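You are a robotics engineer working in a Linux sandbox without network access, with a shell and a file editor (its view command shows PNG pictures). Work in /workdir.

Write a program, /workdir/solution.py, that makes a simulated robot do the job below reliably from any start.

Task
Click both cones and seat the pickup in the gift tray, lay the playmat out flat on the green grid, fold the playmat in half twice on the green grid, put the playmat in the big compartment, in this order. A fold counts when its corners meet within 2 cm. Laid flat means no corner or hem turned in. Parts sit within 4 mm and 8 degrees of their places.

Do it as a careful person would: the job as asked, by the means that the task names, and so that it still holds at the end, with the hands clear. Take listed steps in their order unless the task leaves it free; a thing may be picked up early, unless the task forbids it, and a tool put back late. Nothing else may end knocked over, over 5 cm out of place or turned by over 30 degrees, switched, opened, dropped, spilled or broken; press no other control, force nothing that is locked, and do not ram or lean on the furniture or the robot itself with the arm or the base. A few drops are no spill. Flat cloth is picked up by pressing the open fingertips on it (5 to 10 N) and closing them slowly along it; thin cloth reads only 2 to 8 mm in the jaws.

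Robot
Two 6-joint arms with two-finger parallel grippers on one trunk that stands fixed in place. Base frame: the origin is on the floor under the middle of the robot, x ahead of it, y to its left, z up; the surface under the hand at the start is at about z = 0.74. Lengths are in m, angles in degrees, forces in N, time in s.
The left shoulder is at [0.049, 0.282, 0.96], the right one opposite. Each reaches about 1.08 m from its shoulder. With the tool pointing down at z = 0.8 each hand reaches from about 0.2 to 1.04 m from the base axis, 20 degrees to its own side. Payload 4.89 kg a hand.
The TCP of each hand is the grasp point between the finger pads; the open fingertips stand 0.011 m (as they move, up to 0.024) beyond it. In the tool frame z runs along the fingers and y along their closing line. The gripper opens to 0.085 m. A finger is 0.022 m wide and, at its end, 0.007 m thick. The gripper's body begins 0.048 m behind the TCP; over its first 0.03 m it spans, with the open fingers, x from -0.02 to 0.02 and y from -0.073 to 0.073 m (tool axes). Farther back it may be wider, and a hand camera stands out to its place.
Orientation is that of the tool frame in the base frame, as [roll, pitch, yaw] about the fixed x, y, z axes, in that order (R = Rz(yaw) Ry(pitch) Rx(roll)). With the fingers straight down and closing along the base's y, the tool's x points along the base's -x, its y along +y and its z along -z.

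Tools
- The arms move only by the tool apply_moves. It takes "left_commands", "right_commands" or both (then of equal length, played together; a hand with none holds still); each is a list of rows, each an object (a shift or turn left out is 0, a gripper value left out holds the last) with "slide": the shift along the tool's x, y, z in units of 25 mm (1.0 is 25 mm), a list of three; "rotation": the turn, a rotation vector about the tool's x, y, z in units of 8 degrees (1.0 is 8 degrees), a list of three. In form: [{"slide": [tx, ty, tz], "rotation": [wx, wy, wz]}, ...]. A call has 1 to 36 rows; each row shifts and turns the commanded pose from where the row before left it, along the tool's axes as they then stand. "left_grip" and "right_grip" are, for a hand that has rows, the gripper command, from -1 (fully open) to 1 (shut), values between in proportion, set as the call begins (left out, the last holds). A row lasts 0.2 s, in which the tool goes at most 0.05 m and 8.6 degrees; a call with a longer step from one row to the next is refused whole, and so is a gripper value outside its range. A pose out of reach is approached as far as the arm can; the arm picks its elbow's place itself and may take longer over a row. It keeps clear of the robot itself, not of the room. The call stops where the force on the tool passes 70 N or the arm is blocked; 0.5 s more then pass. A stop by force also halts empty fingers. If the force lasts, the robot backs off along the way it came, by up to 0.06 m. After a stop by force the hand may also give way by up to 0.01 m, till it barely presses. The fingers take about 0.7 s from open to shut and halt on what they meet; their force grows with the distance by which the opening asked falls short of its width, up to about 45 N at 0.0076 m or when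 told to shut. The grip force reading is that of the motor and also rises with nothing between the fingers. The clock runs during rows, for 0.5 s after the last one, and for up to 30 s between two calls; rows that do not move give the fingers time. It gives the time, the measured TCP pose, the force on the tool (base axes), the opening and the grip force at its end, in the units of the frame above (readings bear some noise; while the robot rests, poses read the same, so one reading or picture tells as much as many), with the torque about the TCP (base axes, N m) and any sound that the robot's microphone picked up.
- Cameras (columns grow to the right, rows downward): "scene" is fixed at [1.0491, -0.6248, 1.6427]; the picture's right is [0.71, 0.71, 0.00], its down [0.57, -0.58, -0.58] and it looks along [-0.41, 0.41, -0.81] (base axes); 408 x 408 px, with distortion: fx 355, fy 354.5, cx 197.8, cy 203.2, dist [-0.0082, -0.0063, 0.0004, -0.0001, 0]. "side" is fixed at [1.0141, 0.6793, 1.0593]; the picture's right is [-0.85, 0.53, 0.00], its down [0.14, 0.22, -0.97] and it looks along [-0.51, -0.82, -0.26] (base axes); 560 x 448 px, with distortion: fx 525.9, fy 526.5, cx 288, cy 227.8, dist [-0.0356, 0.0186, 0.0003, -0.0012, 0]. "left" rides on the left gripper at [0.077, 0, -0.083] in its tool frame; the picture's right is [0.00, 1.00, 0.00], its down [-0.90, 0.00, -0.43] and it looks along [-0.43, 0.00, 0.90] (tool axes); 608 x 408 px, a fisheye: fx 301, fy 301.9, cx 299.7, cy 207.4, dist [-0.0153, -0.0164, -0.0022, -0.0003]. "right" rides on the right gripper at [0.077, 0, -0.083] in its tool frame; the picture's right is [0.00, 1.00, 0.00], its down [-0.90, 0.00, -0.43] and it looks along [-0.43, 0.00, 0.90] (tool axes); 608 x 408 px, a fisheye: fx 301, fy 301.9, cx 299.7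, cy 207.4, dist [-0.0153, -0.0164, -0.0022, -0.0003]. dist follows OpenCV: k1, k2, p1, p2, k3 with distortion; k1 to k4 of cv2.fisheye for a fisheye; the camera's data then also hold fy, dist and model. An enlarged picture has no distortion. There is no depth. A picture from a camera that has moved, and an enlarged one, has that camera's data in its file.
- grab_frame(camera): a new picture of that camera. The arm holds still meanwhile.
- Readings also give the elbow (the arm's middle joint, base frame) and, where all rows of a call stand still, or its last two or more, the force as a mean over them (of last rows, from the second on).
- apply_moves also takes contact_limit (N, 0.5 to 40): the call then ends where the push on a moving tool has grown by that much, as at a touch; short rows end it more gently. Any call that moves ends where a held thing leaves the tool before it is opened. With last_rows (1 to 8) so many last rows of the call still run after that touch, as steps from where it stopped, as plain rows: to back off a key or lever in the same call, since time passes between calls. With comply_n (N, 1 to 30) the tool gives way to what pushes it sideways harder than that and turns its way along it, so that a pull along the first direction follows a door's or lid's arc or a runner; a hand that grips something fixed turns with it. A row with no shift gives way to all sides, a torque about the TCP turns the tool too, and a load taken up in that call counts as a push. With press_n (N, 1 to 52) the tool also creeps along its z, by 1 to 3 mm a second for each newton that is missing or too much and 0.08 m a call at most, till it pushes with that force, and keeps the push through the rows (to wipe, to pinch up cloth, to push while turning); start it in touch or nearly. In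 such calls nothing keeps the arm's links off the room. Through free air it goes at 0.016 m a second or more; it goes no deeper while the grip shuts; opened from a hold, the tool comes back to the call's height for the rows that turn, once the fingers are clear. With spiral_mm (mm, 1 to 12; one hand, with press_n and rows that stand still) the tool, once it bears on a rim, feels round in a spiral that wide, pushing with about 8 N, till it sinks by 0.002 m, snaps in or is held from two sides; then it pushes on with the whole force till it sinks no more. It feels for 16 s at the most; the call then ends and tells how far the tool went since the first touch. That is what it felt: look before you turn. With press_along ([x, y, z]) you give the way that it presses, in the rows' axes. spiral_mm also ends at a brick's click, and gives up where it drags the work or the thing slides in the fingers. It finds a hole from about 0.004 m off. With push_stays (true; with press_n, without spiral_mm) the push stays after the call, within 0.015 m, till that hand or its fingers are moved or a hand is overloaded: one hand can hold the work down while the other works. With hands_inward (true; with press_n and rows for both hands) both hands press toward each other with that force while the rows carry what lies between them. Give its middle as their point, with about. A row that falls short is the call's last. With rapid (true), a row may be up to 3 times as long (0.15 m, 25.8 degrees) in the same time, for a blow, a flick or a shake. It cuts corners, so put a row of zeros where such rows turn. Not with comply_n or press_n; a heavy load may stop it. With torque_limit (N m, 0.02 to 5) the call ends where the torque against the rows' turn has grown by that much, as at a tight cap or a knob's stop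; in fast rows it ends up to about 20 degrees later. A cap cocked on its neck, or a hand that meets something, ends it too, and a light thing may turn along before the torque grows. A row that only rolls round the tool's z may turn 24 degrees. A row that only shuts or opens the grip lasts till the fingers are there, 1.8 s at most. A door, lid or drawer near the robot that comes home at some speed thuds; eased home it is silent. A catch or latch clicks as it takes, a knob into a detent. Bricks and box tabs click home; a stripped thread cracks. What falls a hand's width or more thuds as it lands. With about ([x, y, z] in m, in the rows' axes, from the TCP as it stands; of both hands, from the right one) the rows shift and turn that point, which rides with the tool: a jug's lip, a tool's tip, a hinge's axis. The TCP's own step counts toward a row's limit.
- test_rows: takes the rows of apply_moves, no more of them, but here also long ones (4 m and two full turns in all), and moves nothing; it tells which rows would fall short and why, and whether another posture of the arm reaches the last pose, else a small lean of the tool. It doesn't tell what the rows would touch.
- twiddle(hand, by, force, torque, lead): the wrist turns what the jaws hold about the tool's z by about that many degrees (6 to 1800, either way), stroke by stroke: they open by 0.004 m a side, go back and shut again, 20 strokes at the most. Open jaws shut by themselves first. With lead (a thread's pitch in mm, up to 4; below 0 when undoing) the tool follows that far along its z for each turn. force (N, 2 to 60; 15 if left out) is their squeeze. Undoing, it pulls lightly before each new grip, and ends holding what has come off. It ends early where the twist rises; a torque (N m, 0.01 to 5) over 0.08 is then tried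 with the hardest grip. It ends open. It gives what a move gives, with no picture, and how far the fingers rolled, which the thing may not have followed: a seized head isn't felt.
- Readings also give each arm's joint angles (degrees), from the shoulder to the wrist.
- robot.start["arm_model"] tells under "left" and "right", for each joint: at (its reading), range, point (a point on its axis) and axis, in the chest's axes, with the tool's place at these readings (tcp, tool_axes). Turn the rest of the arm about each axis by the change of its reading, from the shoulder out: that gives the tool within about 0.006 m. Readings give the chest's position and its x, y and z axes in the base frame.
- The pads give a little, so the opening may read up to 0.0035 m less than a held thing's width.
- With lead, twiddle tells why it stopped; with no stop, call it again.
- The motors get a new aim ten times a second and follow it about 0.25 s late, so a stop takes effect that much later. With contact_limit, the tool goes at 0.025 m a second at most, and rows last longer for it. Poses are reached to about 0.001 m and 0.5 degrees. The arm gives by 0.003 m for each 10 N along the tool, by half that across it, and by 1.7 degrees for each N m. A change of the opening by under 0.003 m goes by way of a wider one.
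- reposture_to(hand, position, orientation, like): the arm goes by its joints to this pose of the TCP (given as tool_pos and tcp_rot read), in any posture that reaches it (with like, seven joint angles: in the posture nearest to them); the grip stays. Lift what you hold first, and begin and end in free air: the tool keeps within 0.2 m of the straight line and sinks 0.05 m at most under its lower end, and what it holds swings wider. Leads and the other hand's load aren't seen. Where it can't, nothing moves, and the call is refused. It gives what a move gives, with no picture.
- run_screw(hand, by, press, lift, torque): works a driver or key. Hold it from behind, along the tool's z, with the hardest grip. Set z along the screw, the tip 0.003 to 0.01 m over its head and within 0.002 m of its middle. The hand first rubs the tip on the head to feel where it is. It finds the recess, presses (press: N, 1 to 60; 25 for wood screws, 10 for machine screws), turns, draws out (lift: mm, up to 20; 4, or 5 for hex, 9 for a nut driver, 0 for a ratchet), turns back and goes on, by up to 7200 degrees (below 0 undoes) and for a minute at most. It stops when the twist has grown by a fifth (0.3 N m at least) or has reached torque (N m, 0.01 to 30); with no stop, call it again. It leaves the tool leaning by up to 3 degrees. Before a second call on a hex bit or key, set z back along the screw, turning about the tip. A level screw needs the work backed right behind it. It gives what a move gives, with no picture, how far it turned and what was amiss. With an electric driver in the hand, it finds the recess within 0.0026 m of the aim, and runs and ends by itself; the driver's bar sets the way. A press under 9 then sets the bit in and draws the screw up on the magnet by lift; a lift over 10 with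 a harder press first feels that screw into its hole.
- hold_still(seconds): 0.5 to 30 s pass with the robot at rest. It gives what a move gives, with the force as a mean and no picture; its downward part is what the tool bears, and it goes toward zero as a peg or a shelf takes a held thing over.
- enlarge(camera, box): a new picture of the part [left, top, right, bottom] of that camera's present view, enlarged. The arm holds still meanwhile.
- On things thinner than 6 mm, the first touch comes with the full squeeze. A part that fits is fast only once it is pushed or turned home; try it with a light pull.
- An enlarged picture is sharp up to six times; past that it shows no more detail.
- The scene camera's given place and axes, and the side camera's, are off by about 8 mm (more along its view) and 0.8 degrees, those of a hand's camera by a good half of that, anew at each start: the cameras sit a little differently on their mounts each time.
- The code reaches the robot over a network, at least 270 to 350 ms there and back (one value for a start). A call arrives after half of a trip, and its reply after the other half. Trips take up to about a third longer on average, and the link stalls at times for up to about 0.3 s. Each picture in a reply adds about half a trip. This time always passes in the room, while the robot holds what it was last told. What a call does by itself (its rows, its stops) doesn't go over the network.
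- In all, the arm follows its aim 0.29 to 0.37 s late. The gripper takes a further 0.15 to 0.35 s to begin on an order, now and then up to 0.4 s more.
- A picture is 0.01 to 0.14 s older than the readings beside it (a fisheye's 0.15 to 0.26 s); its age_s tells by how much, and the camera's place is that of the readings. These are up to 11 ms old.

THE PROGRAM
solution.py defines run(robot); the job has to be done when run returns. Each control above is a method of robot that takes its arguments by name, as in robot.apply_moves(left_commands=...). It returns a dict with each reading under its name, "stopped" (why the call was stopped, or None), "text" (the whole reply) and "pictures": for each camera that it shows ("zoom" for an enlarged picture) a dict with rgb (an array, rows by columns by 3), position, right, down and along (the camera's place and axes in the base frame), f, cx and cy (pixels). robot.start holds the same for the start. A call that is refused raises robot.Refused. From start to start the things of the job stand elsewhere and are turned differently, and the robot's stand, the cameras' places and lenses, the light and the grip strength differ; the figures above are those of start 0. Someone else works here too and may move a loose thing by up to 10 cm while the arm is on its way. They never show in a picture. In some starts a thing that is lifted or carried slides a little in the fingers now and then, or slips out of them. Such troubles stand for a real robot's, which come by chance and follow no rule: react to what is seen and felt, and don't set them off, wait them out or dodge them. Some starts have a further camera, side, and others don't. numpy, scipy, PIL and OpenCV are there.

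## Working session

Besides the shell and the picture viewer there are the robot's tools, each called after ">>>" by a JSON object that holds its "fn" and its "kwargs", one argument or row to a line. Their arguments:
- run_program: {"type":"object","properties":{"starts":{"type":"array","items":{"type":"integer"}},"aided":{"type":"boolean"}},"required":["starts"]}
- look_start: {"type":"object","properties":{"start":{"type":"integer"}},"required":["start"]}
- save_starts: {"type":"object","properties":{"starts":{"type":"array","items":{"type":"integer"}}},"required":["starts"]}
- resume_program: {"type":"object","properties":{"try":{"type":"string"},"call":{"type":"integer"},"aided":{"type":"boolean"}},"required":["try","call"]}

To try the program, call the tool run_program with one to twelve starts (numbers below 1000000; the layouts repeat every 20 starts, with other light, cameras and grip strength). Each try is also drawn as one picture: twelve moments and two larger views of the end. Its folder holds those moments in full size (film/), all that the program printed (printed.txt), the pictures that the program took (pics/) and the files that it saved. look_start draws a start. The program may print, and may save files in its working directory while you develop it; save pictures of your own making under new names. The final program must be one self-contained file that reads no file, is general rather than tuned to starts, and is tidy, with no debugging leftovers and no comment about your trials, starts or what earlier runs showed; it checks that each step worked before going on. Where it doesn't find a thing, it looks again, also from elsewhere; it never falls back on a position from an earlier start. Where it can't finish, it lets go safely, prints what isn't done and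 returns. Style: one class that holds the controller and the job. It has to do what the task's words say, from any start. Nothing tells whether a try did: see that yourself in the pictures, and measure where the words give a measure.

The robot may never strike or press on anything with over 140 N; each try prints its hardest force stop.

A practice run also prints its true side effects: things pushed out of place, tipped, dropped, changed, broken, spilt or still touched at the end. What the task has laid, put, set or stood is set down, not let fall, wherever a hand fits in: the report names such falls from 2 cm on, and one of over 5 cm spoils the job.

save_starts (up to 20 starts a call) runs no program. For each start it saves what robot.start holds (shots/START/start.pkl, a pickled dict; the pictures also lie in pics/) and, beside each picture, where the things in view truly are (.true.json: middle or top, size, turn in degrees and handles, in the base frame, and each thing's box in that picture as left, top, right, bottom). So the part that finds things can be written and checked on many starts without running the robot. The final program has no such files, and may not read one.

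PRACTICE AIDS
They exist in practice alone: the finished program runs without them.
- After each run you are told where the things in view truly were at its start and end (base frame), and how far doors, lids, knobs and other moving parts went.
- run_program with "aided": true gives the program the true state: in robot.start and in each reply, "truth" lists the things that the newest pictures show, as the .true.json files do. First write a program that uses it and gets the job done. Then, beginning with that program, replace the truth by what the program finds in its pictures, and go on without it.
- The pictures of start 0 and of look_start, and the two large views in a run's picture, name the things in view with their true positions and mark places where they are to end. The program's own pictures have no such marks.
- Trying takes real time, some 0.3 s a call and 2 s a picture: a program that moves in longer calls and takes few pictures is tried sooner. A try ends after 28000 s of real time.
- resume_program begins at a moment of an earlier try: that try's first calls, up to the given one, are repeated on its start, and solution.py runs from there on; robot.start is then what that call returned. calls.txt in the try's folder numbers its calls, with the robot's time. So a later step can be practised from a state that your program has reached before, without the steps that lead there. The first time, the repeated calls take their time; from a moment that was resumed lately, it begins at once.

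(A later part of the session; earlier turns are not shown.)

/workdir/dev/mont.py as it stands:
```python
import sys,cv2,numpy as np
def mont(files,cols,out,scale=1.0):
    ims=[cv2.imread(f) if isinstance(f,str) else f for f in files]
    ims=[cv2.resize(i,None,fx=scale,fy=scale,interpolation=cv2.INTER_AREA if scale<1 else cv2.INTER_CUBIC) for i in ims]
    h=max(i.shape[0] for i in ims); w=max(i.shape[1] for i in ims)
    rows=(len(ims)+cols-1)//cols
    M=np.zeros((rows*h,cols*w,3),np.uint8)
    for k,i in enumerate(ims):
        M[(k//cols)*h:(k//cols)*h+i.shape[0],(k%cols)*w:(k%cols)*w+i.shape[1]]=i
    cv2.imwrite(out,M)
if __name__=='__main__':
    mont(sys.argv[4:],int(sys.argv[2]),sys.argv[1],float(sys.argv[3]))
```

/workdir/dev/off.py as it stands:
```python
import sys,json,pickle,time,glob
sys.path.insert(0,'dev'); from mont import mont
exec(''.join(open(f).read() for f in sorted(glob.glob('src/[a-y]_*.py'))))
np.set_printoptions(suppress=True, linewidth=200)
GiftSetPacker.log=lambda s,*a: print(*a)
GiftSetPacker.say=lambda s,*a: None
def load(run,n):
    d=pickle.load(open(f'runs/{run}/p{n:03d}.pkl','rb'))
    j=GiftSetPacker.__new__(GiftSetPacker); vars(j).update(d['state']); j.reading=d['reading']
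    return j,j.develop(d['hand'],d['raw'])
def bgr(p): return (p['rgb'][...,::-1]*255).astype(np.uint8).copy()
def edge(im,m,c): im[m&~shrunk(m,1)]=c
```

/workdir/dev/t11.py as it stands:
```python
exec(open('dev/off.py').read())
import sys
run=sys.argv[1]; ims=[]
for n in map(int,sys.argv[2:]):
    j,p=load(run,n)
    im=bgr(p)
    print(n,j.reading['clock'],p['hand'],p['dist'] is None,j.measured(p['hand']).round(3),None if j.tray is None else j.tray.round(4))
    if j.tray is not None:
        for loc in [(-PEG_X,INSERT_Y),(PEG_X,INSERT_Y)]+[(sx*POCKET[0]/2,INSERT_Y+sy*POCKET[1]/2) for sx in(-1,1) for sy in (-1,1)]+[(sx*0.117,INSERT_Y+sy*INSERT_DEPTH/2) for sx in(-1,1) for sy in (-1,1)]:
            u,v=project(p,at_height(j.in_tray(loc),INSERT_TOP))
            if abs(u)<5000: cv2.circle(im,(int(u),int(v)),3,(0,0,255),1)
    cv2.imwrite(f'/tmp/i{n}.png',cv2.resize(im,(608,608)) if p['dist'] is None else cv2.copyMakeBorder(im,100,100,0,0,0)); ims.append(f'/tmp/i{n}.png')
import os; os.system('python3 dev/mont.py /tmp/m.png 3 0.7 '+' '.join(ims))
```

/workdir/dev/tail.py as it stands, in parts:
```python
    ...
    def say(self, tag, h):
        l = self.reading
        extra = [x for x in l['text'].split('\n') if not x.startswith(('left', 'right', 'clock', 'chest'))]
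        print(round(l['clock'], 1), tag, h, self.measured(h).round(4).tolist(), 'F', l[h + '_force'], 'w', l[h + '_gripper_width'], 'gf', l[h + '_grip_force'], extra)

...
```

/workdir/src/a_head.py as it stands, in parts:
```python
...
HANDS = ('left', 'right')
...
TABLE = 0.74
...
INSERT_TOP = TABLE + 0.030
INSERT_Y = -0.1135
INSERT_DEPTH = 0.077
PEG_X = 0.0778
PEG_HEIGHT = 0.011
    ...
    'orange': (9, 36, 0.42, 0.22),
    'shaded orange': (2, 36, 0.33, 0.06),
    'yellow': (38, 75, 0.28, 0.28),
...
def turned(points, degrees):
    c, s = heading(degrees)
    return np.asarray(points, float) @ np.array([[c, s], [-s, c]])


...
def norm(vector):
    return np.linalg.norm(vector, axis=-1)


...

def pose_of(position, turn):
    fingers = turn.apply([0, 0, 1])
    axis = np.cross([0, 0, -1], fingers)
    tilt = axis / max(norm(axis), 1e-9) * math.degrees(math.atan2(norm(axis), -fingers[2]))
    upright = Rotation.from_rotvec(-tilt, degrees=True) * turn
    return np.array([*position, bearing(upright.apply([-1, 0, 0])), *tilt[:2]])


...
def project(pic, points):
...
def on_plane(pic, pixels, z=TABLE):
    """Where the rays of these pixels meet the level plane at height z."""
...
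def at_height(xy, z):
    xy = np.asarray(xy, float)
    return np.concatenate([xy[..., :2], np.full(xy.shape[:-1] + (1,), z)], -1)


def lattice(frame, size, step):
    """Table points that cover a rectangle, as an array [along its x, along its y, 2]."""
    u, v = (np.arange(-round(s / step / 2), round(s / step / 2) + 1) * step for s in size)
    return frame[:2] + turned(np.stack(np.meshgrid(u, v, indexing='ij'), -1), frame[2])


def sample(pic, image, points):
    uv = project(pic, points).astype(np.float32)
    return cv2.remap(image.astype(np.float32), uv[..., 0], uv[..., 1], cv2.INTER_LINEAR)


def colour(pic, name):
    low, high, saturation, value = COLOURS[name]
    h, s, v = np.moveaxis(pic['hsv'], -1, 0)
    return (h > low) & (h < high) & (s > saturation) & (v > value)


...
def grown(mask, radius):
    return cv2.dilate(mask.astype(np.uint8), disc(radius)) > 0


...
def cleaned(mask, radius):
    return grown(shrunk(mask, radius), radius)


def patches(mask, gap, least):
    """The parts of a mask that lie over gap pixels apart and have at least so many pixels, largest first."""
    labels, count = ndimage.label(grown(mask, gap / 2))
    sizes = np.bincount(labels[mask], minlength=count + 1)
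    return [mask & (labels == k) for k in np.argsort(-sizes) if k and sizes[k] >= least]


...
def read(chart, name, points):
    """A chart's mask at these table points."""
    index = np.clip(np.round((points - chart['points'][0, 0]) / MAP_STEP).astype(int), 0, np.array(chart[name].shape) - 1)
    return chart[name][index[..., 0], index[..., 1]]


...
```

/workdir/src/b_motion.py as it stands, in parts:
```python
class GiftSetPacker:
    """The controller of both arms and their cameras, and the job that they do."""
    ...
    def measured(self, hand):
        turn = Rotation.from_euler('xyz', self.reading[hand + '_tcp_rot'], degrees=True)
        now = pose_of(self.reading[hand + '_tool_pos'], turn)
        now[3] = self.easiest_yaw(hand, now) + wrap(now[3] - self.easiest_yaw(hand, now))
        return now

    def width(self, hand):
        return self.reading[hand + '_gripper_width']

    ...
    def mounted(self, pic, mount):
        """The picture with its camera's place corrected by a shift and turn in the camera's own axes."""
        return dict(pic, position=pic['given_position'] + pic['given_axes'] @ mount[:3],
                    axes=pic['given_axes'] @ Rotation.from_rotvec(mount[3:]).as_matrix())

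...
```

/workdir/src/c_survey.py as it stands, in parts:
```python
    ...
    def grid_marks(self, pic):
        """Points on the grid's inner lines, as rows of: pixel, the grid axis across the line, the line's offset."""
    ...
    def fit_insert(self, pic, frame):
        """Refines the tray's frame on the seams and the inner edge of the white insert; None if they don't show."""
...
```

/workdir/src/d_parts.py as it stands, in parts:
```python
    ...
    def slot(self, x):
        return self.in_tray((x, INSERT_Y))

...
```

View /tmp/m.png

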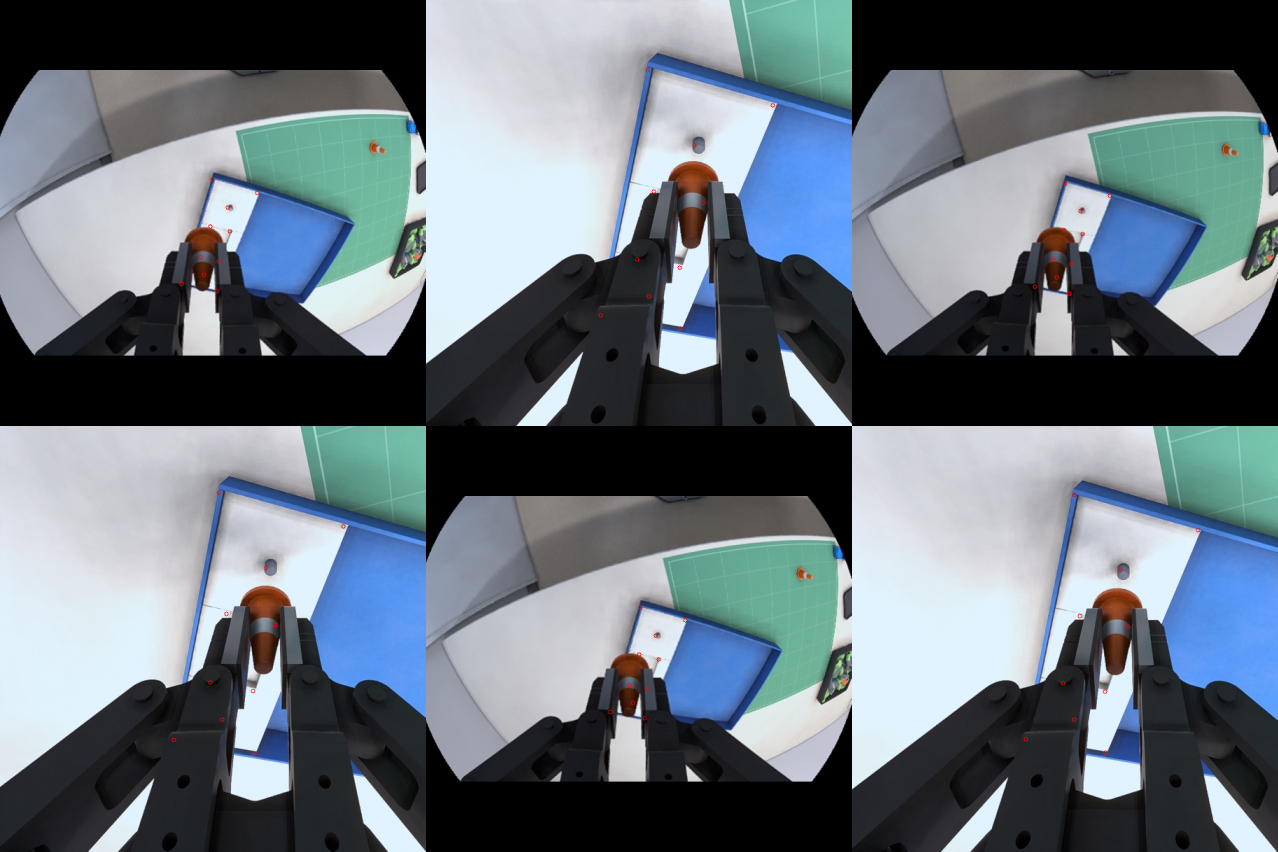

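```bash
cd /workdir; python3 - <<'E'
import json
for s in (5,6,1):
    d=json.load(open(f'shots/{s}/pics/000_scene.true.json'))
    for t in (d if isinstance(d,list) else d.get('things',d)):
        if 'gift' in str(t) or (s==5 and 'mat' in str(t)): print(s,t)
E
cat > dev/t12.py <<'E'
exec(open('dev/off.py').read())
import sys
for run in sys.argv[1:]:
  for f in sorted(glob.glob(f'runs/{run}/p*.pkl')):
    n=int(f[-7:-4]); j,p=load(run,n)
    print(n,j.reading['clock'],p['hand'],'zoom' if p['dist'] is None else 'fish',j.measured(p['hand']).round(3)[:4],j.width(p['hand']))
E
python3 dev/t12.py 030_start5 | tail -32;  python3 dev/t12.py 030_start1 | tail -16
```

```text
5 {'name': 'gift tray', 'centre': [0.533, -0.251, 0.76], 'size': [0.24, 0.31, 0.041], 'yaw': 43.0, 'tilt': 0, 'foot_top_z': [0.74, 0.781], 'box': [156, 235, 318, 323]}
5 {'name': 'playmat', 'centre': [0.743, 0.285, 0.76], 'corners': [[0.636, 0.266, 0.775], [0.761, 0.167, 0.775], [0.855, 0.299, 0.748], [0.74, 0.403, 0.745]], 'top_z': 0.789, 'own_corners': [[0.74, 0.403, 0.745], [0.651, 0.248, 0.746], [0.747, 0.166, 0.778], [0.846, 0.327, 0.745]], 'lies_open': 0.29, 'box': [112, 150, 172, 176]}
5 {'name': 'mat tray', 'centre': [0.744, 0.288, 0.757], 'size': [0.19, 0.19, 0.035], 'yaw': -125.0, 'tilt': 0, 'foot_top_z': [0.74, 0.775], 'box': [110, 146, 175, 186]}
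6 {'name': 'gift tray', 'centre': [0.682, -0.251, 0.76], 'size': [0.24, 0.31, 0.041], 'yaw': -31.0, 'tilt': 0, 'foot_top_z': [0.74, 0.781], 'box': [111, 198, 266, 329]}
1 {'name': 'gift tray', 'centre': [0.74, -0.462, 0.76], 'size': [0.24, 0.31, 0.041], 'yaw': -163.0, 'tilt': 0, 'foot_top_z': [0.74, 0.781], 'box': [75, 212, 212, 350]}
9 10.9 left fish [ 0.572  0.215  0.959 40.1  ] 0.085
10 10.9 right fish [  0.569  -0.184   0.959 -40.   ] 0.0852
11 16.9 left zoom [ 0.514  0.424  0.861 -0.1  ] 0.085
12 21.2 left zoom [  0.511   0.424   0.859 -89.8  ] 0.085
13 29.3 left zoom [  0.509   0.423   0.831 -75.1  ] 0.0147
14 50.4 right zoom [ 0.635 -0.008  0.863 -0.1  ] 0.0852
15 58.4 right zoom [ 0.638 -0.008  0.827 -0.1  ] 0.0146
16 62.4 right zoom [ 0.55  -0.387  0.851 -0.1  ] 0.0146
17 64.6 right zoom [ 0.551 -0.387  0.829 -0.1  ] 0.0146
18 81.5 right zoom [ 0.548 -0.386  0.89  -0.099] 0.0848
19 81.5 right zoom [ 0.548 -0.386  0.89  -0.099] 0.0848
20 86.1 right zoom [ 0.507  0.022  0.855 -0.2  ] 0.0848
21 89.5 right zoom [  0.507   0.02    0.863 -44.8  ] 0.0848
22 97.3 right zoom [  0.505   0.021   0.826 -45.3  ] 0.0152
23 101.1 right zoom [  0.662  -0.282   0.851 -20.5  ] 0.0152
24 103.3 right zoom [  0.664  -0.279   0.829 -20.5  ] 0.0152
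25 133.8 right zoom [  0.663  -0.279   0.84  -20.699] 0.0149
26 136.5 right fish [  0.571  -0.3     1.008 -20.7  ] 0.0149
27 139.7 right zoom [  0.678  -0.288   0.851 -20.2  ] 0.0149
28 141.8 right zoom [  0.675  -0.285   0.83  -20.2  ] 0.0149
29 158.6 right zoom [  0.69   -0.291   0.849 -20.145] 0.0149
30 160.7 right zoom [  0.688  -0.292   0.827 -20.106] 0.0146
31 172.8 right zoom [  0.671  -0.286   0.882 -20.2  ] 0.0847
32 172.8 right zoom [  0.671  -0.286   0.882 -20.2  ] 0.0847
33 177.2 left fish [0.468 0.23  1.068 0.2  ] 0.0854
34 177.2 right fish [ 0.467 -0.211  1.068 -0.099] 0.0847
35 180.8 left fish [0.447 0.458 1.04  0.2  ] 0.0854
36 180.8 right fish [ 0.449 -0.437  1.042 -0.099] 0.0847
37 184.9 left fish [0.626 0.21  0.989 0.2  ] 0.0854
38 184.9 right fish [ 0.63  -0.187  0.992 -0.1  ] 0.0847
39 189.2 left fish [  0.548   0.308   0.99  -69.6  ] 0.0854
40 189.2 right fish [ 0.548 -0.29   0.991 69.7  ] 0.0847
29 132.5 left fish [0.62  0.13  1.068 0.2  ] 0.0853
30 132.5 right fish [ 0.62 -0.31  1.07 -0.2 ] 0.085
31 142.1 right zoom [ 0.566  0.267  0.86  -0.2  ] 0.085
32 145.8 right zoom [ 0.565  0.267  0.859 53.5  ] 0.085
33 155.1 right zoom [ 0.563  0.267  0.826 53.6  ] 0.0287
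34 162.7 right zoom [   0.709   -0.356    0.853 -162.7  ] 0.0268
35 165.1 right zoom [   0.705   -0.358    0.816 -162.7  ] 0.0268
36 175.4 right zoom [   0.704   -0.358    0.851 -163.2  ] 0.0268
37 177.7 right zoom [   0.704   -0.357    0.818 -162.7  ] 0.0268
38 186.5 right zoom [   0.704   -0.358    0.85  -162.701] 0.0268
39 188.8 right zoom [   0.704   -0.357    0.818 -162.7  ] 0.0268
40 211.6 left fish [0.62  0.129 1.066 0.2  ] 0.0853
41 211.6 right fish [ 0.621 -0.312  1.069  0.101] 0.0852
42 218.9 right zoom [ 0.714 -0.169  0.858  0.101] 0.0852
43 225.1 right zoom [  0.713  -0.166   0.86  154.1  ] 0.0852
44 233.5 right zoom [  0.714  -0.167   0.828 154.601] 0.0199
```

```bash
cd /workdir; python3 dev/t11.py 030_start5 16 23 18 >/dev/null; cp /tmp/m.png /tmp/m1.png; python3 dev/t11.py 030_start1 33 35 42 >/dev/null; python3 dev/mont.py /tmp/m2.png 1 1 /tmp/m1.png /tmp/m.png
```

```text
(no output)
```

View /tmp/m2.png

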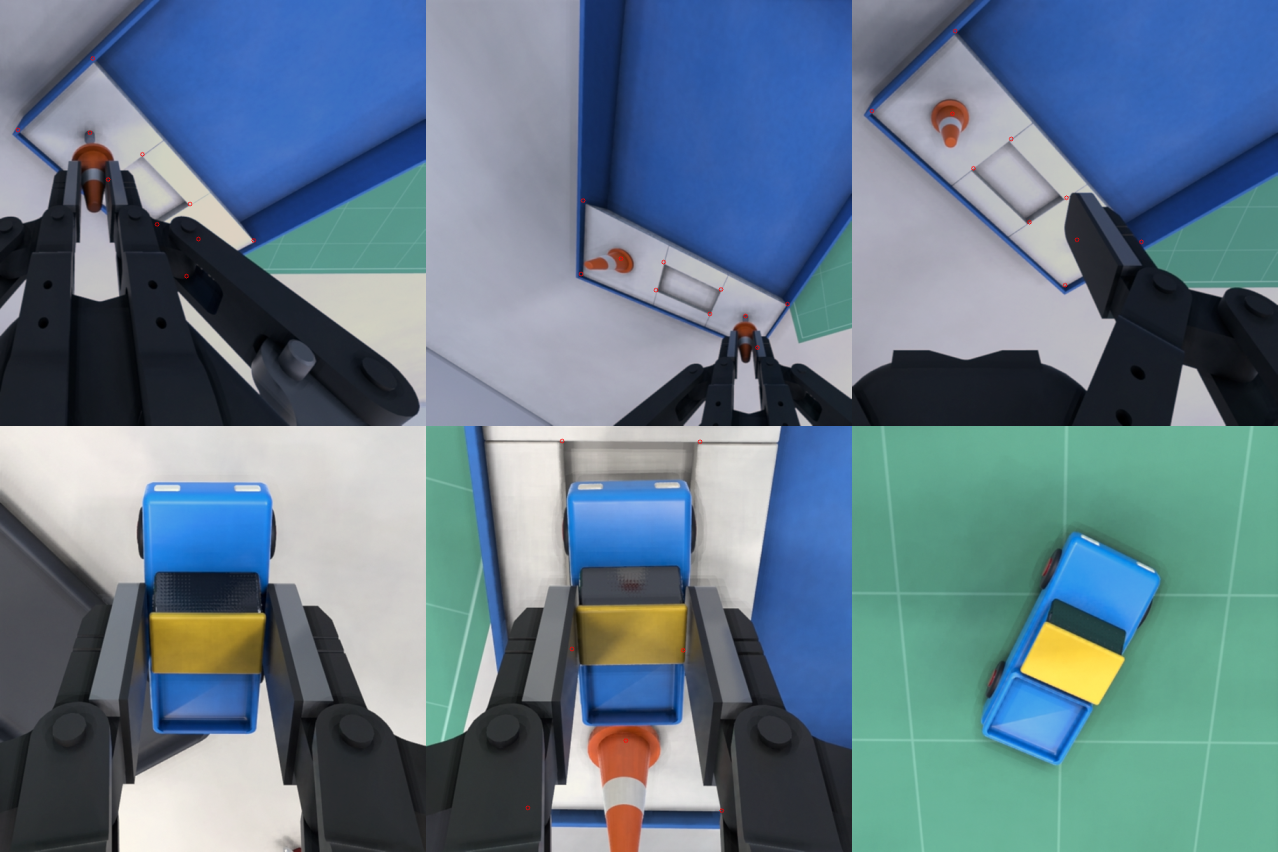

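```bash
cd /workdir; cat > dev/t13.py <<'E'
exec(open('dev/off.py').read())
import sys
for run in sorted(glob.glob('runs/030_start*')):
    run=run[5:]
    pics=[]
    for n in range(3,11):
        j,p=load(run,n); pics.append(p)
    marks=[j.grid_marks(p) for p in pics]
    out=[]
    for mode in (0,1,2):
        def misfit(x):
            errors=[x[:12]/np.tile([0.004]*3+[0.008]*3,2)*0.3, x[15:]*(10 if mode==1 else 1e4)*np.array([1,1,0,0])+x[15:]*(10 if mode==2 else 1e4)*np.array([0,0,1,1])]
            for pic,m in zip(pics,marks):
                k=HANDS.index(pic['hand'])
                view=j.mounted(pic,x[6*k:][:6]); view['focus']=view['focus']*(1+x[15+k])
                local=turned(on_plane(view,m[:,:2],TABLE+x[17])-x[12:14],-x[14]*100)
                errors.append((np.where(m[:,2]==0,local[:,0],local[:,1])-m[:,3]*(1+x[18]))*1000)
            return np.concatenate(errors)
        fit=least_squares(misfit,np.r_[np.zeros(12),j.grid/[1,1,100],0,0,0,0],loss='soft_l1',f_scale=0.3,x_scale=0.01)
        print(run,mode,np.median(np.abs(fit.fun)).round(3),(fit.x[:12]*1000).round(1),(fit.x[15:]*1000).round(1))
E
python3 dev/t13.py
```

```text
030_start1 0 0.225 [-0.9 -3.7  2.5  0.5  1.7 -8.2 -2.4 -3.6 10.1 -1.5 -5.1 -3.5] [-0.   0.   0.   2.2]
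030_start1 1 0.221 [-1.2 -3.7  2.8  0.5  2.4 -8.1 -2.4 -3.6 10.  -1.5 -5.1 -3.5] [-0.9  0.1  0.   2.3]
030_start1 2 0.221 [-0.9 -0.7 -3.8  0.5  1.7 -8.2 -2.4 -0.6  3.7 -1.5 -5.  -3.5] [-0.  -0.   7.   2.5]
030_start11 0 0.224 [ 4.   3.5  4.4 -4.5  1.3  4.7 -5.3 -0.7  1.7 -5.9  1.5  5.5] [0.  0.  0.  0.8]
030_start11 1 0.221 [ 4.1  3.5  4.1 -4.6  0.8  4.6 -5.5 -0.7  1.3 -5.9  2.   5.6] [1.  0.9 0.  0.7]
030_start11 2 0.215 [ 4.   5.8 -0.5 -4.6  1.4  4.6 -5.3  1.5 -3.3 -5.9  1.5  5.7] [0.  0.  5.3 1.4]
030_start12 0 0.208 [ 0.3 -1.3 11.9 -2.7 -2.2 -0.9  3.1  3.6 -4.2 -9.2  6.6  0.4] [0. 0. 0. 0.]
030_start12 1 0.203 [ 0.4 -1.2 11.8 -2.6 -2.5 -0.9  2.9  3.6 -4.7 -9.3  7.1  0.4] [0.4 1.  0.  0. ]
030_start12 2 0.192 [  0.3   3.4   2.3  -2.5  -2.1  -0.8   3.    8.1 -13.8  -9.2   6.7   0.4] [-0.   0.  10.5  0.7]
030_start14 0 0.219 [-3.7 -1.2 -0.  -5.2  0.3  3.7  2.5 -2.9 -0.3 -3.2  2.7  1.7] [-0.  0.  0.  0.]
030_start14 1 0.219 [-3.7 -1.2  0.2 -5.2  0.5  3.7  2.  -2.9 -1.6 -3.4  3.9  1.8] [-0.4  2.8  0.   0. ]
030_start14 2 0.22 [-3.6  0.2 -2.9 -5.2  0.3  3.7  2.5 -1.5 -3.2 -3.2  2.7  1.7] [-0.   0.   3.2  0.2]
030_start15 0 0.249 [ 0.6 -1.3 -1.2 -5.3 -5.6 -2.3  3.5 -2.9 -1.8  1.9 -3.7  3.8] [-0.   0.   0.   0.7]
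030_start15 1 0.243 [-0.1 -1.2  0.2 -5.1 -3.6 -2.3  2.7 -2.8 -3.7  1.9 -1.7  3.8] [-3.3  4.2  0.   0.7]
030_start15 2 0.223 [  0.6  42.4 -92.3  -5.1  -6.1  -2.2   4.   40.8 -93.1   2.4  -4.6   3.4] [ -0.    0.  101.2   0.4]
030_start17 0 0.215 [ -0.4  -0.8   0.1   4.8  -0.9  -4.3   0.4   0.4   0.2 -14.    0.2   6.2] [-0.   0.   0.   2.5]
030_start17 1 0.204 [ -0.9  -0.8   1.1   4.9   0.4  -4.2   0.3   0.4   0.1 -13.9   0.2   6.2] [-2.3  0.1  0.   2.7]
030_start17 2 0.211 [ -0.3   0.2  -2.1   4.8  -0.9  -4.3   0.3   1.4  -2.  -13.9   0.2   6.2] [-0.   0.   2.4  2.8]
030_start2 0 0.198 [  2.7   0.8   8.6  -3.5   0.6 -11.3   0.6  -0.    2.8  -0.8  -3.6 -12.1] [-0.   0.   0.  -0.7]
030_start2 1 0.19 [  2.1   0.8   9.7  -3.7   2.1 -11.3   0.2   0.    1.8  -0.7  -2.6 -12.1] [-2.5  2.4  0.  -0.6]
030_start2 2 0.198 [  2.6   4.5   0.8  -3.5   0.6 -11.4   0.6   3.6  -4.9  -0.9  -3.6 -12.1] [-0.   0.   8.6 -1. ]
030_start3 0 0.22 [-2.3 -4.1  3.9 -1.  -0.5 -2.6 -2.3 -0.2 14.8 -5.9 -9.6 -2.6] [-0.   0.   0.  -0.1]
030_start3 1 0.211 [-2.8 -4.2  5.2 -1.2  1.  -2.3 -2.8 -0.1 13.7 -5.8 -8.3 -2.5] [-3.   2.4  0.  -0. ]
030_start3 2 0.212 [ -2.3  11.4 -29.2  -1.2  -0.4  -2.8  -2.2  15.6 -18.4  -5.7  -9.9  -2.9] [-0.   0.  36.7 -0.4]
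030_start5 0 0.212 [-1.8 -0.6  9.1 -1.9 -7.2 -3.6 -3.4 -0.9 -8.6 -6.5 -3.7  6.9] [-0.  0. -0. -0.]
030_start5 1 0.213 [-2.1 -0.7  9.6 -1.9 -6.4 -3.6 -3.8 -0.9 -9.6 -6.4 -2.7  6.9] [-1.3  2.1 -0.  -0.1]
030_start5 2 0.207 [-1.8 -8.5 25.5 -1.8 -7.2 -3.7 -3.4 -8.7  7.8 -6.4 -3.8  6.6] [ -0.    0.  -18.2  -0.4]
030_start6 0 0.224 [  2.9   2.1   4.7  -4.2  -7.7  -5.9   4.4  -3.3   2.4 -12.    0.6  -2.2] [-0.   0.   0.  -1.7]
030_start6 1 0.216 [  2.6   2.1   5.2  -4.3  -7.2  -5.8   3.6  -3.4   0.6 -12.1   2.4  -2.1] [-1.   4.   0.  -1.7]
030_start6 2 0.225 [  2.8   4.7  -0.7  -4.3  -7.8  -6.    4.4  -0.6  -3.  -11.9   0.6  -2.3] [-0.   0.   6.1 -2.2]
030_start8 0 0.216 [-1.   0.5  4.  -0.6  4.2 -9.6 -1.8  0.   6.8  4.   2.4  4.2] [-0.  0.  0. -1.]
030_start8 1 0.213 [-1.3  0.3  4.8 -0.9  5.1 -9.5 -2.5  0.2  5.2  4.3  3.9  4.2] [-1.8  3.5  0.  -1.1]
030_start8 2 0.216 [-1.   4.  -3.2 -0.6  4.  -9.6 -1.6  3.5 -0.7  3.7  2.2  4. ] [-0.   0.   8.4 -2.2]
030_start9 0 0.211 [-0.3 -6.   3.4 -2.6 -0.1  6.2 -4.1 -0.6  2.5  1.6 -6.1  0.3] [-0.  -0.  -0.  -0.8]
030_start9 1 0.21 [-0.4 -6.   3.6 -2.7  0.   6.2 -4.1 -0.6  2.5  1.6 -6.1  0.3] [-0.4 -0.  -0.  -0.7]
030_start9 2 0.21 [-0.3 -6.6  4.8 -2.7 -0.1  6.2 -4.  -1.3  3.8  1.5 -6.1  0.3] [-0.   0.  -1.4 -1. ]
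```

```bash
cd /workdir; cat > dev/t14.py <<'E'
exec(open('dev/off.py').read())
tiles=[]
for run in sorted(glob.glob('runs/030_start*')):
    run=run[5:]
    for f in sorted(glob.glob(f'runs/{run}/p*.pkl'))[10:]:
        d=pickle.load(open(f,'rb')); h=d['hand']; r=d['reading']
        if not(0.012<r[h+'_gripper_width']<0.018 and 0.845<r[h+'_tool_pos'][2]<0.856 and d['raw'].get('model')!='fisheye'): continue
        n=int(f[-7:-4]); j,p=load(run,n)
        x=min((-PEG_X,PEG_X),key=lambda x:norm(j.slot(x)-j.measured(h)[:2]))
        u,v=project(p,at_height(j.slot(x),INSERT_TOP+0.005)).astype(int)
        im=cv2.copyMakeBorder(bgr(p),40,40,40,40,0)[v:v+80,u:u+80]
        im=cv2.resize(im,(160,160),interpolation=cv2.INTER_CUBIC); cv2.putText(im,f'{run[9:]}:{n}',(2,12),0,0.4,(0,0,255))
        tiles.append(im); print(run,n,x,end='; ')
while len(tiles)%8: tiles.append(tiles[0]*0)
cv2.imwrite('/tmp/m.png',np.vstack([np.hstack(tiles[i:i+8]) for i in range(0,len(tiles),8)]))
E
python3 dev/t14.py
```

```text
030_start1 13 -0.0778; 030_start1 22 0.0778; 030_start11 13 -0.0778; 030_start11 19 0.0778; 030_start12 14 -0.0778; 030_start12 20 0.0778; 030_start12 22 0.0778; 030_start14 15 -0.0778; 030_start14 21 0.0778; 030_start15 13 -0.0778; 030_start15 19 0.0778; 030_start17 13 -0.0778; 030_start17 19 0.0778; 030_start2 13 -0.0778; 030_start2 19 0.0778; 030_start3 13 -0.0778; 030_start3 19 0.0778; 030_start5 16 -0.0778; 030_start5 23 0.0778; 030_start5 27 0.0778; 030_start5 29 0.0778; 030_start6 13 -0.0778; 030_start6 15 -0.0778; 030_start6 17 -0.0778; 030_start6 19 -0.0778; 030_start8 13 -0.0778; 030_start8 19 0.0778; 030_start9 13 -0.0778; 030_start9 19 0.0778; 
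```

View /tmp/m.png

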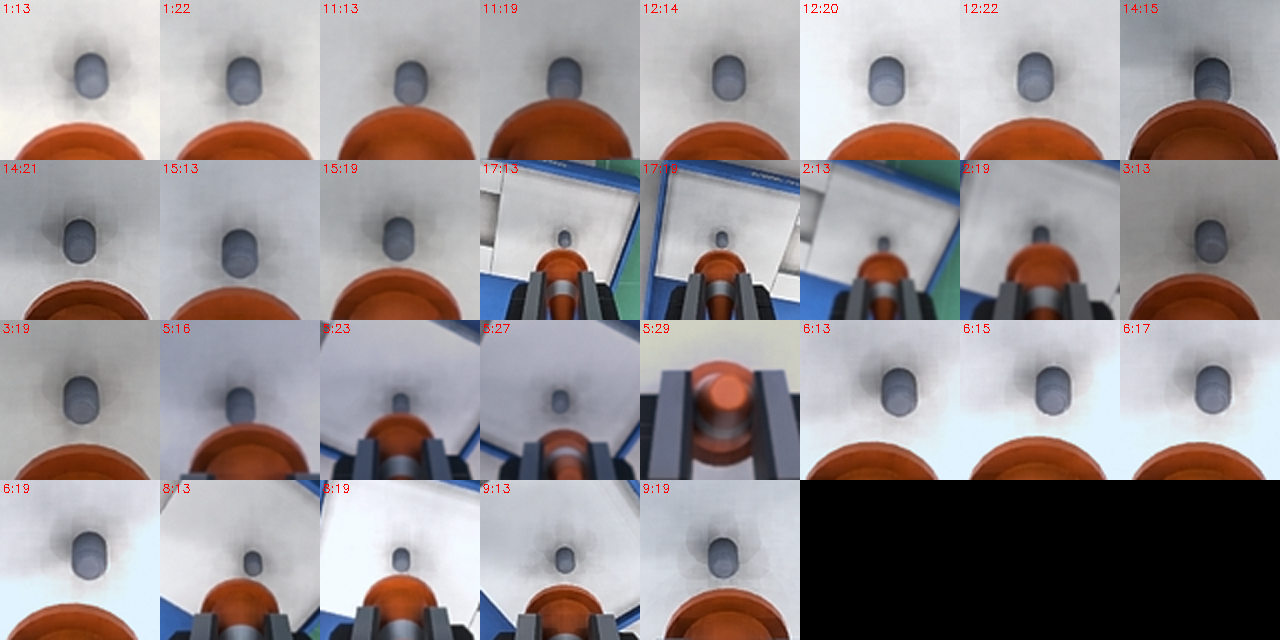

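```bash
cd /workdir; python3 dev/t11.py 030_start1 43 44 26 ; grep -n "" runs/030_start1/printed.txt | cut -c1-220 | sed -n '20,60p'
```

```text
43 225.1 right True [  0.713  -0.166   0.86  154.1     0.09   -0.044] [  0.7399  -0.4669 197.0666]
44 233.5 right True [  0.714  -0.167   0.828 154.601  -0.185   0.309] [  0.7399  -0.4669 197.0666]
26 105.4 right True [ 0.561  0.308  0.858  0.1    0.2   -0.2  ] [  0.7404  -0.4655 196.9331]
20:78.8 grasp right [0.5179, -0.0139, 0.7766, 0.1, 0.0, 0.0] F [-0.3, 0.3, 0.3] w 0.0149 gf 23.3 []
21:80.5 held [0.0005 0.0006 0.0366] [0.001  0.0002 0.0366] [ 0.   1.8 -0. ] 0.00017
22:84.7 insert [  0.7394  -0.4648 196.7166] 7 20 0.81
23:86.9 held [0.001  0.0002 0.0366] [0.0012 0.0003 0.0366] [-0.  0.  0.] 0.00017
24:91.7 touch -0.0002 right [0.6334, -0.3788, 0.8068, 0.0998, 0.0997, 0.2002] F [0.9, -0.3, 0.3] w 0.0149 gf 24.1 ['heard: snap', "stopped in row 8 (right hand): the force on the tool changed by as much as was asked; the
25:96.9 insert [  0.7404  -0.4655 196.9331] 14 21 1.0
26:96.9 see cone [ 0.6329 -0.379   0.7699] 0.0 4e-05 0.77
27:96.9 seated cone [-0.      0.0006] 0
28:105.4 see pickup [0.5613 0.3082 0.7401] -119.1 0.00028 0.74
29:109.3 see pickup [0.5607 0.3083 0.7397] -119.2 0.00019 0.74
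30:116.0 grasp right [0.5609, 0.3084, 0.7765, 60.8003, 0.2336, 0.2131] F [-0.6, -0.2, 0.8] w 0.029 gf 23.6 []
31:117.7 held [ 0.0003 -0.      0.0365] [0.0003 0.0006 0.0365] [-0. -0.  0.] 0.00028
32:132.5 spot pickup [   0.563    0.266 -127.071] 0.0012
33:142.1 see pickup [0.5641 0.2668 0.7401] -126.3 0.00025 0.74
34:145.8 see pickup [0.5635 0.2672 0.7396] -126.4 0.00019 0.74
35:153.4 grasp right [0.5638, 0.2668, 0.7762, 53.7, -0.0592, -0.0806] F [0.5, 0.4, -0.3] w 0.0287 gf 23.6 []
36:155.1 held [-0.      0.0005  0.0362] [0.0008 0.0006 0.0362] [ 0.  -0.1 -0. ] 0.00034
37:162.7 insert [  0.74    -0.4668 197.0467] 11 15 0.85
38:165.1 held [0.0008 0.0006 0.0362] [0.0023 0.0015 0.0362] [ 0.  -1.4  0. ] 0.00106
39:172.0 touch 0.0013 right [0.7038, -0.3577, 0.8049, -162.6996, -0.5071, -0.0532] F [0.5, 0.3, 0.0] w 0.0268 gf 24.2 ["stopped in row 4 (right hand): the force on the tool changed by as much as was asked; the commanded 
40:175.4 insert [  0.74    -0.4668 197.0575] 11 17 0.96
41:177.7 held [0.0023 0.0015 0.0362] [0.0023 0.0017 0.0362] [ 0.   0.5 -0. ] 0.00104
42:183.0 touch 0.0014 right [0.7046, -0.3571, 0.8048, -163.2, -0.0867, 0.2872] F [0.5, -0.5, 0.8] w 0.0268 gf 23.6 ["stopped in row 4 (right hand): the force on the tool changed by as much as was asked; the commanded pos
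43:186.5 insert [  0.7399  -0.4669 197.0666] 11 16 0.96
44:188.8 held [0.0023 0.0017 0.0362] [0.0023 0.0017 0.0362] [-0.   0.1 -0. ] 0.00106
45:192.5 touch 0.0014 right [0.7041, -0.3575, 0.8048, -162.699, -0.4711, 0.1675] F [-0.8, 0.6, 0.0] w 0.0268 gf 23.5 ["stopped in row 4 (right hand): the force on the tool changed by as much as was asked; the commanded p
46:211.6 spot pickup [  0.713  -0.167 154.231] 0.0013
47:218.9 see pickup [ 0.7133 -0.1661  0.741 ] 154.2 0.00019 0.74
48:225.1 see pickup [ 0.7133 -0.1675  0.7406] 154.3 0.00019 0.74
49:231.8 grasp right [0.7128, -0.1671, 0.7772, 154.5999, 0.1332, 0.0474] F [0.5, 0.1, -0.6] w 0.0293 gf 23.4 []
50:233.5 held [0.0004 0.0002 0.0372] [0.0376 0.01   0.0452] [ 0.  97.8 -0. ] 0.00198
51:Traceback (most recent call last):
52:  File "<frozen runpy>", line 203, in _run_module_as_main
53:  File "<frozen runpy>", line 88, in _run_code
56:  File "solution.py", line 1534, in run
57:    j.pack_parts()
58:    ~~~~~~~~~~~~^^
59:  File "solution.py", line 990, in pack_parts
60:    self.pack_part(kind, x)
```

View /tmp/m.png

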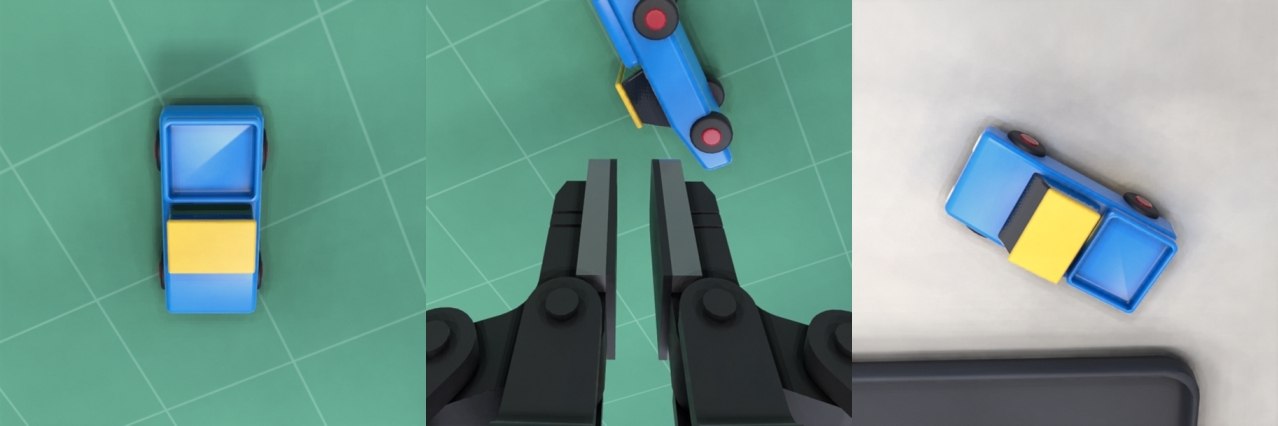

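```bash
cd /workdir; ls runs/030_start1 | grep -v pkl; grep -il "slip\|left the tool\|leaves" runs/*/calls.txt runs/*/printed.txt runs/*/log.txt 2>/dev/null; sed -n 40,62p runs/030_start1/calls.txt | cut -c1-200; grep -E "held|touch|spiral|press|insert" runs/030_start12/printed.txt | cut -c1-170
```

```text
calls.txt
film
film.png
pics
printed.txt
solution.py
runs/003_start0/printed.txt
40 72.2 s apply_moves
41 72.5 s enlarge
42 74.5 s apply_moves
43 77.0 s apply_moves
44 78.8 s apply_moves
45 80.5 s apply_moves
46 80.9 s enlarge
47 84.7 s apply_moves
48 85.0 s enlarge
49 86.9 s apply_moves
50 87.3 s enlarge
51 89.1 s apply_moves
52 91.7 s apply_moves
53 93.4 s apply_moves
54 95.0 s apply_moves
55 96.9 s apply_moves
56 97.3 s enlarge
57 97.8 s enlarge
58 100.4 s apply_moves
59 105.4 s apply_moves
60 105.7 s enlarge
61 109.3 s apply_moves
62 109.7 s enlarge
29.1 held [-0.0037 -0.0013  0.0402] [-0.0028  0.0006  0.0402] [ 0.   1.5 -0. ] 0.00014
35.3 insert [  0.5769  -0.0559 189.5303] 14 16 1.0
37.5 held [-0.0028  0.0006  0.0402] [-0.0028  0.0004  0.0402] [-0.   0.1  0. ] 0.00016
41.3 touch -0.0108 left [0.6333, 0.0663, 0.821, 19.4995, 0.216, 0.2887] F [0.0, 0.3, 0.9] w 0.0139 gf 41.9 ["stopped in row 5 (left hand): the force on the tool changed b
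46.6 spiral -0.0001 left [0.6319, 0.0678, 0.8103, 19.5, -0.1001, 0.2828] F [0.3, 1.2, 1.3] w 0.0139 gf 41.6 ['the left tool went since the first touch: [-0.0012, 0.0016, 
52.5 insert [  0.5766  -0.0563 189.5201] 14 17 1.0
65.5 held [-0.0002  0.0001  0.0365] [0.0004 0.0005 0.0365] [ 0.   1.7 -0. ] 0.00012
74.6 insert [  0.5765  -0.0559 189.4453] 5 16 0.81
76.8 held [0.0004 0.0005 0.0365] [-0.      0.0006  0.0365] [0.  0.2 0. ] 0.00015
81.5 touch -0.0002 left [0.4809, 0.0425, 0.8067, -0.1, -0.1, 0.0002] F [0.8, 0.0, 0.8] w 0.0154 gf 42.0 ['heard: snap', "stopped in row 8 (left hand): the force on the to
86.6 insert [  0.5768  -0.0568 189.6126] 14 21 1.0
104.6 held [-0.0002 -0.0008  0.0399] [-0.0003  0.0002  0.0399] [ 0.  -0.6 -0. ] 0.00026
110.2 insert [  0.5768  -0.0565 189.7287] 10 17 0.89
112.4 held [-0.0003  0.0002  0.0399] [0.0002 0.0005 0.0399] [0.  1.1 0. ] 0.00025
118.2 touch 0.0079 left [0.5574, 0.0544, 0.802, 9.6993, -0.3606, -0.2645] F [0.4, -0.5, 0.1] w 0.0267 gf 42.0 ["stopped in row 6 (left hand): the force on the tool change
123.5 insert [  0.5769  -0.0568 189.6271] 14 21 1.0
```

```bash
cd /workdir; grep -i -B2 -A2 "slip\|left the tool\|leaves" runs/003_start0/printed.txt | cut -c1-250 | head; sed -n 63,80p runs/030_start1/calls.txt; python3 - <<'E'
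import pickle,glob
for f in sorted(glob.glob('runs/030_start1/p0[23]*.pkl')):
    d=pickle.load(open(f,'rb')); r=d['reading']
    print(f[-8:],r['clock'],r['stopped'],r['right_gripper_width'],[l for l in r['text'].splitlines() if not l.startswith(('left','right','clock','chest'))])
E
```

```text
close 15.2 left [0.809, 0.3329, 0.7986] [177.1, -0.1, 116.2] F [1.4, -0.1, 6.8] w 0.0002 gf 34.7 None
22.339191198349
stopped: stopped in row 3 (left hand): the held thing left the tool; the commanded pose is now the measured one
up 17.1 left [0.8076, 0.332, 0.8076] [177.4, 0.0, 116.2] F [-0.5, 0.3, 0.0] w 0.0002 gf 32.0 stopped in row 3 (left hand): the held thing left the tool; the commanded pose is now the measured one
 {'centre': [0.842, 0.239, 0.76], 'top_z': 0.789, 'own_corners': [[0.789, 0.345, 0.745], [0.773, 0.167, 0.746], [0.897, 0.132, 0.779], [0.918, 0.321, 0.745]], 'lies_open': 0.29}
up 21.6 left [0.8007, 0.323, 1.2503] [177.0, 0.2, 116.2] F [-0.6, 0.6, -0.9] w 0.0002 gf 33.0 None
63 111.7 s apply_moves
64 114.2 s apply_moves
65 116.0 s apply_moves
66 117.7 s apply_moves
67 118.0 s enlarge
68 120.8 s apply_moves
69 127.0 s apply_moves
70 132.5 s apply_moves
71 132.9 s grab_frame
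72 133.4 s grab_frame
73 137.5 s apply_moves
74 142.1 s apply_moves
75 142.4 s enlarge
76 145.8 s apply_moves
77 146.1 s enlarge
78 148.2 s apply_moves
79 150.8 s apply_moves
80 153.4 s apply_moves
p020.pkl 72.2 None 0.0852 []
p021.pkl 80.5 None 0.0149 []
p022.pkl 84.7 None 0.0149 []
p023.pkl 86.9 None 0.0149 []
p024.pkl 96.9 None 0.0846 []
p025.pkl 96.9 None 0.0846 []
p026.pkl 105.4 None 0.0846 []
p027.pkl 109.3 None 0.0846 []
p028.pkl 117.7 None 0.029 []
p029.pkl 132.5 None 0.085 []
p030.pkl 132.5 None 0.085 []
p031.pkl 142.1 None 0.085 []
p032.pkl 145.8 None 0.085 []
p033.pkl 155.1 None 0.0287 []
p034.pkl 162.7 None 0.0268 []
p035.pkl 165.1 None 0.0268 []
p036.pkl 175.4 None 0.0268 []
p037.pkl 177.7 None 0.0268 []
p038.pkl 186.5 None 0.0268 []
p039.pkl 188.8 None 0.0268 []
```

```bash
cd /workdir; cat > dev/t15.py <<'E'
exec(open('dev/off.py').read())
GiftSetPacker.log=lambda s,*a: None
def peg(j,p,x):
    place=at_height(j.slot(x),INSERT_TOP+PEG_HEIGHT/2)
    pts=at_height(lattice(np.r_[j.slot(x),0],(0.036,0.036),0.0002),place[2])
    value=sample(p,p['hsv'][...,2],pts); ok=sample(p,p['hidden']|grown(colour(p,'shaded orange'),2),pts)==0
    white=np.median(value[ok]); dark=np.percentile(value[ok],1.5)
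    for m in patches(cleaned(ok&(value<(white+dark)/2),3),1,300)[:1]:
        return pts[m].mean(0)[:2], m.sum()*0.04, dark/white
for run,n,x in [('1',13,-1),('1',22,1),('11',13,-1),('12',14,-1),('12',20,1),('14',21,1),('15',13,-1),('15',19,1),('3',13,-1),('3',19,1),('5',16,-1),('5',23,1),('5',27,1),('8',13,-1),('8',19,1),('9',13,-1),('9',19,1),('17',13,-1),('17',19,1),('2',13,-1)]:
    j,p=load('030_start'+run,n)
    fr=j.fit_insert(p,j.tray)
    if fr is None: continue
    j.tray=fr
    c,a,k=peg(j,p,x*PEG_X)
    cam=turned(p['position'][:2]-fr[:2],-fr[2]); sl=(cam[1]-INSERT_Y-INSERT_DEPTH/2)/(p['position'][2]-INSERT_TOP)
    print(run,n,x,(turned(c-j.slot(x*PEG_X),-fr[2])*1000).round(1),round(a),round(k,2),'slope',round(sl,2))
E
python3 dev/t15.py
```

```text
1 13 -1 [ 0.5 -0.1] 114 0.55 slope -0.35
1 22 1 [ 1.2 -0.6] 102 0.52 slope -0.37
11 13 -1 [ 0.7 -1.1] 91 0.53 slope -0.29
12 14 -1 [ 0.2 -0.5] 102 0.55 slope -0.15
14 21 1 [-1.6 -1.4] 120 0.48 slope -0.16
15 13 -1 [-1.3 -0.8] 95 0.49 slope -0.19
15 19 1 [-1.  -1.3] 107 0.51 slope -0.16
3 13 -1 [0.1 0.3] 113 0.51 slope -0.09
3 19 1 [0.8 0.1] 94 0.53 slope -0.11
5 16 -1 [-2.  -1.8] 89 0.5 slope 0.08
5 23 1 [-1.8 -2.9] 91 0.53 slope 0.18
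5 27 1 [-0.2 -5. ] 147 0.59 slope 0.17
8 13 -1 [ 0.4 -1.1] 91 0.46 slope -0.59
8 19 1 [ 0.1 -1.2] 86 0.47 slope -0.69
9 13 -1 [ 1.2 -0.3] 106 0.5 slope -0.48
9 19 1 [ 0.8 -0.5] 102 0.46 slope -0.49
17 13 -1 [ 0.3 -2.2] 79 0.51 slope -0.69
17 19 1 [ 1.5 -2. ] 89 0.53 slope -0.68
2 13 -1 [ 1.  -3.5] 70 0.51 slope -0.68
```

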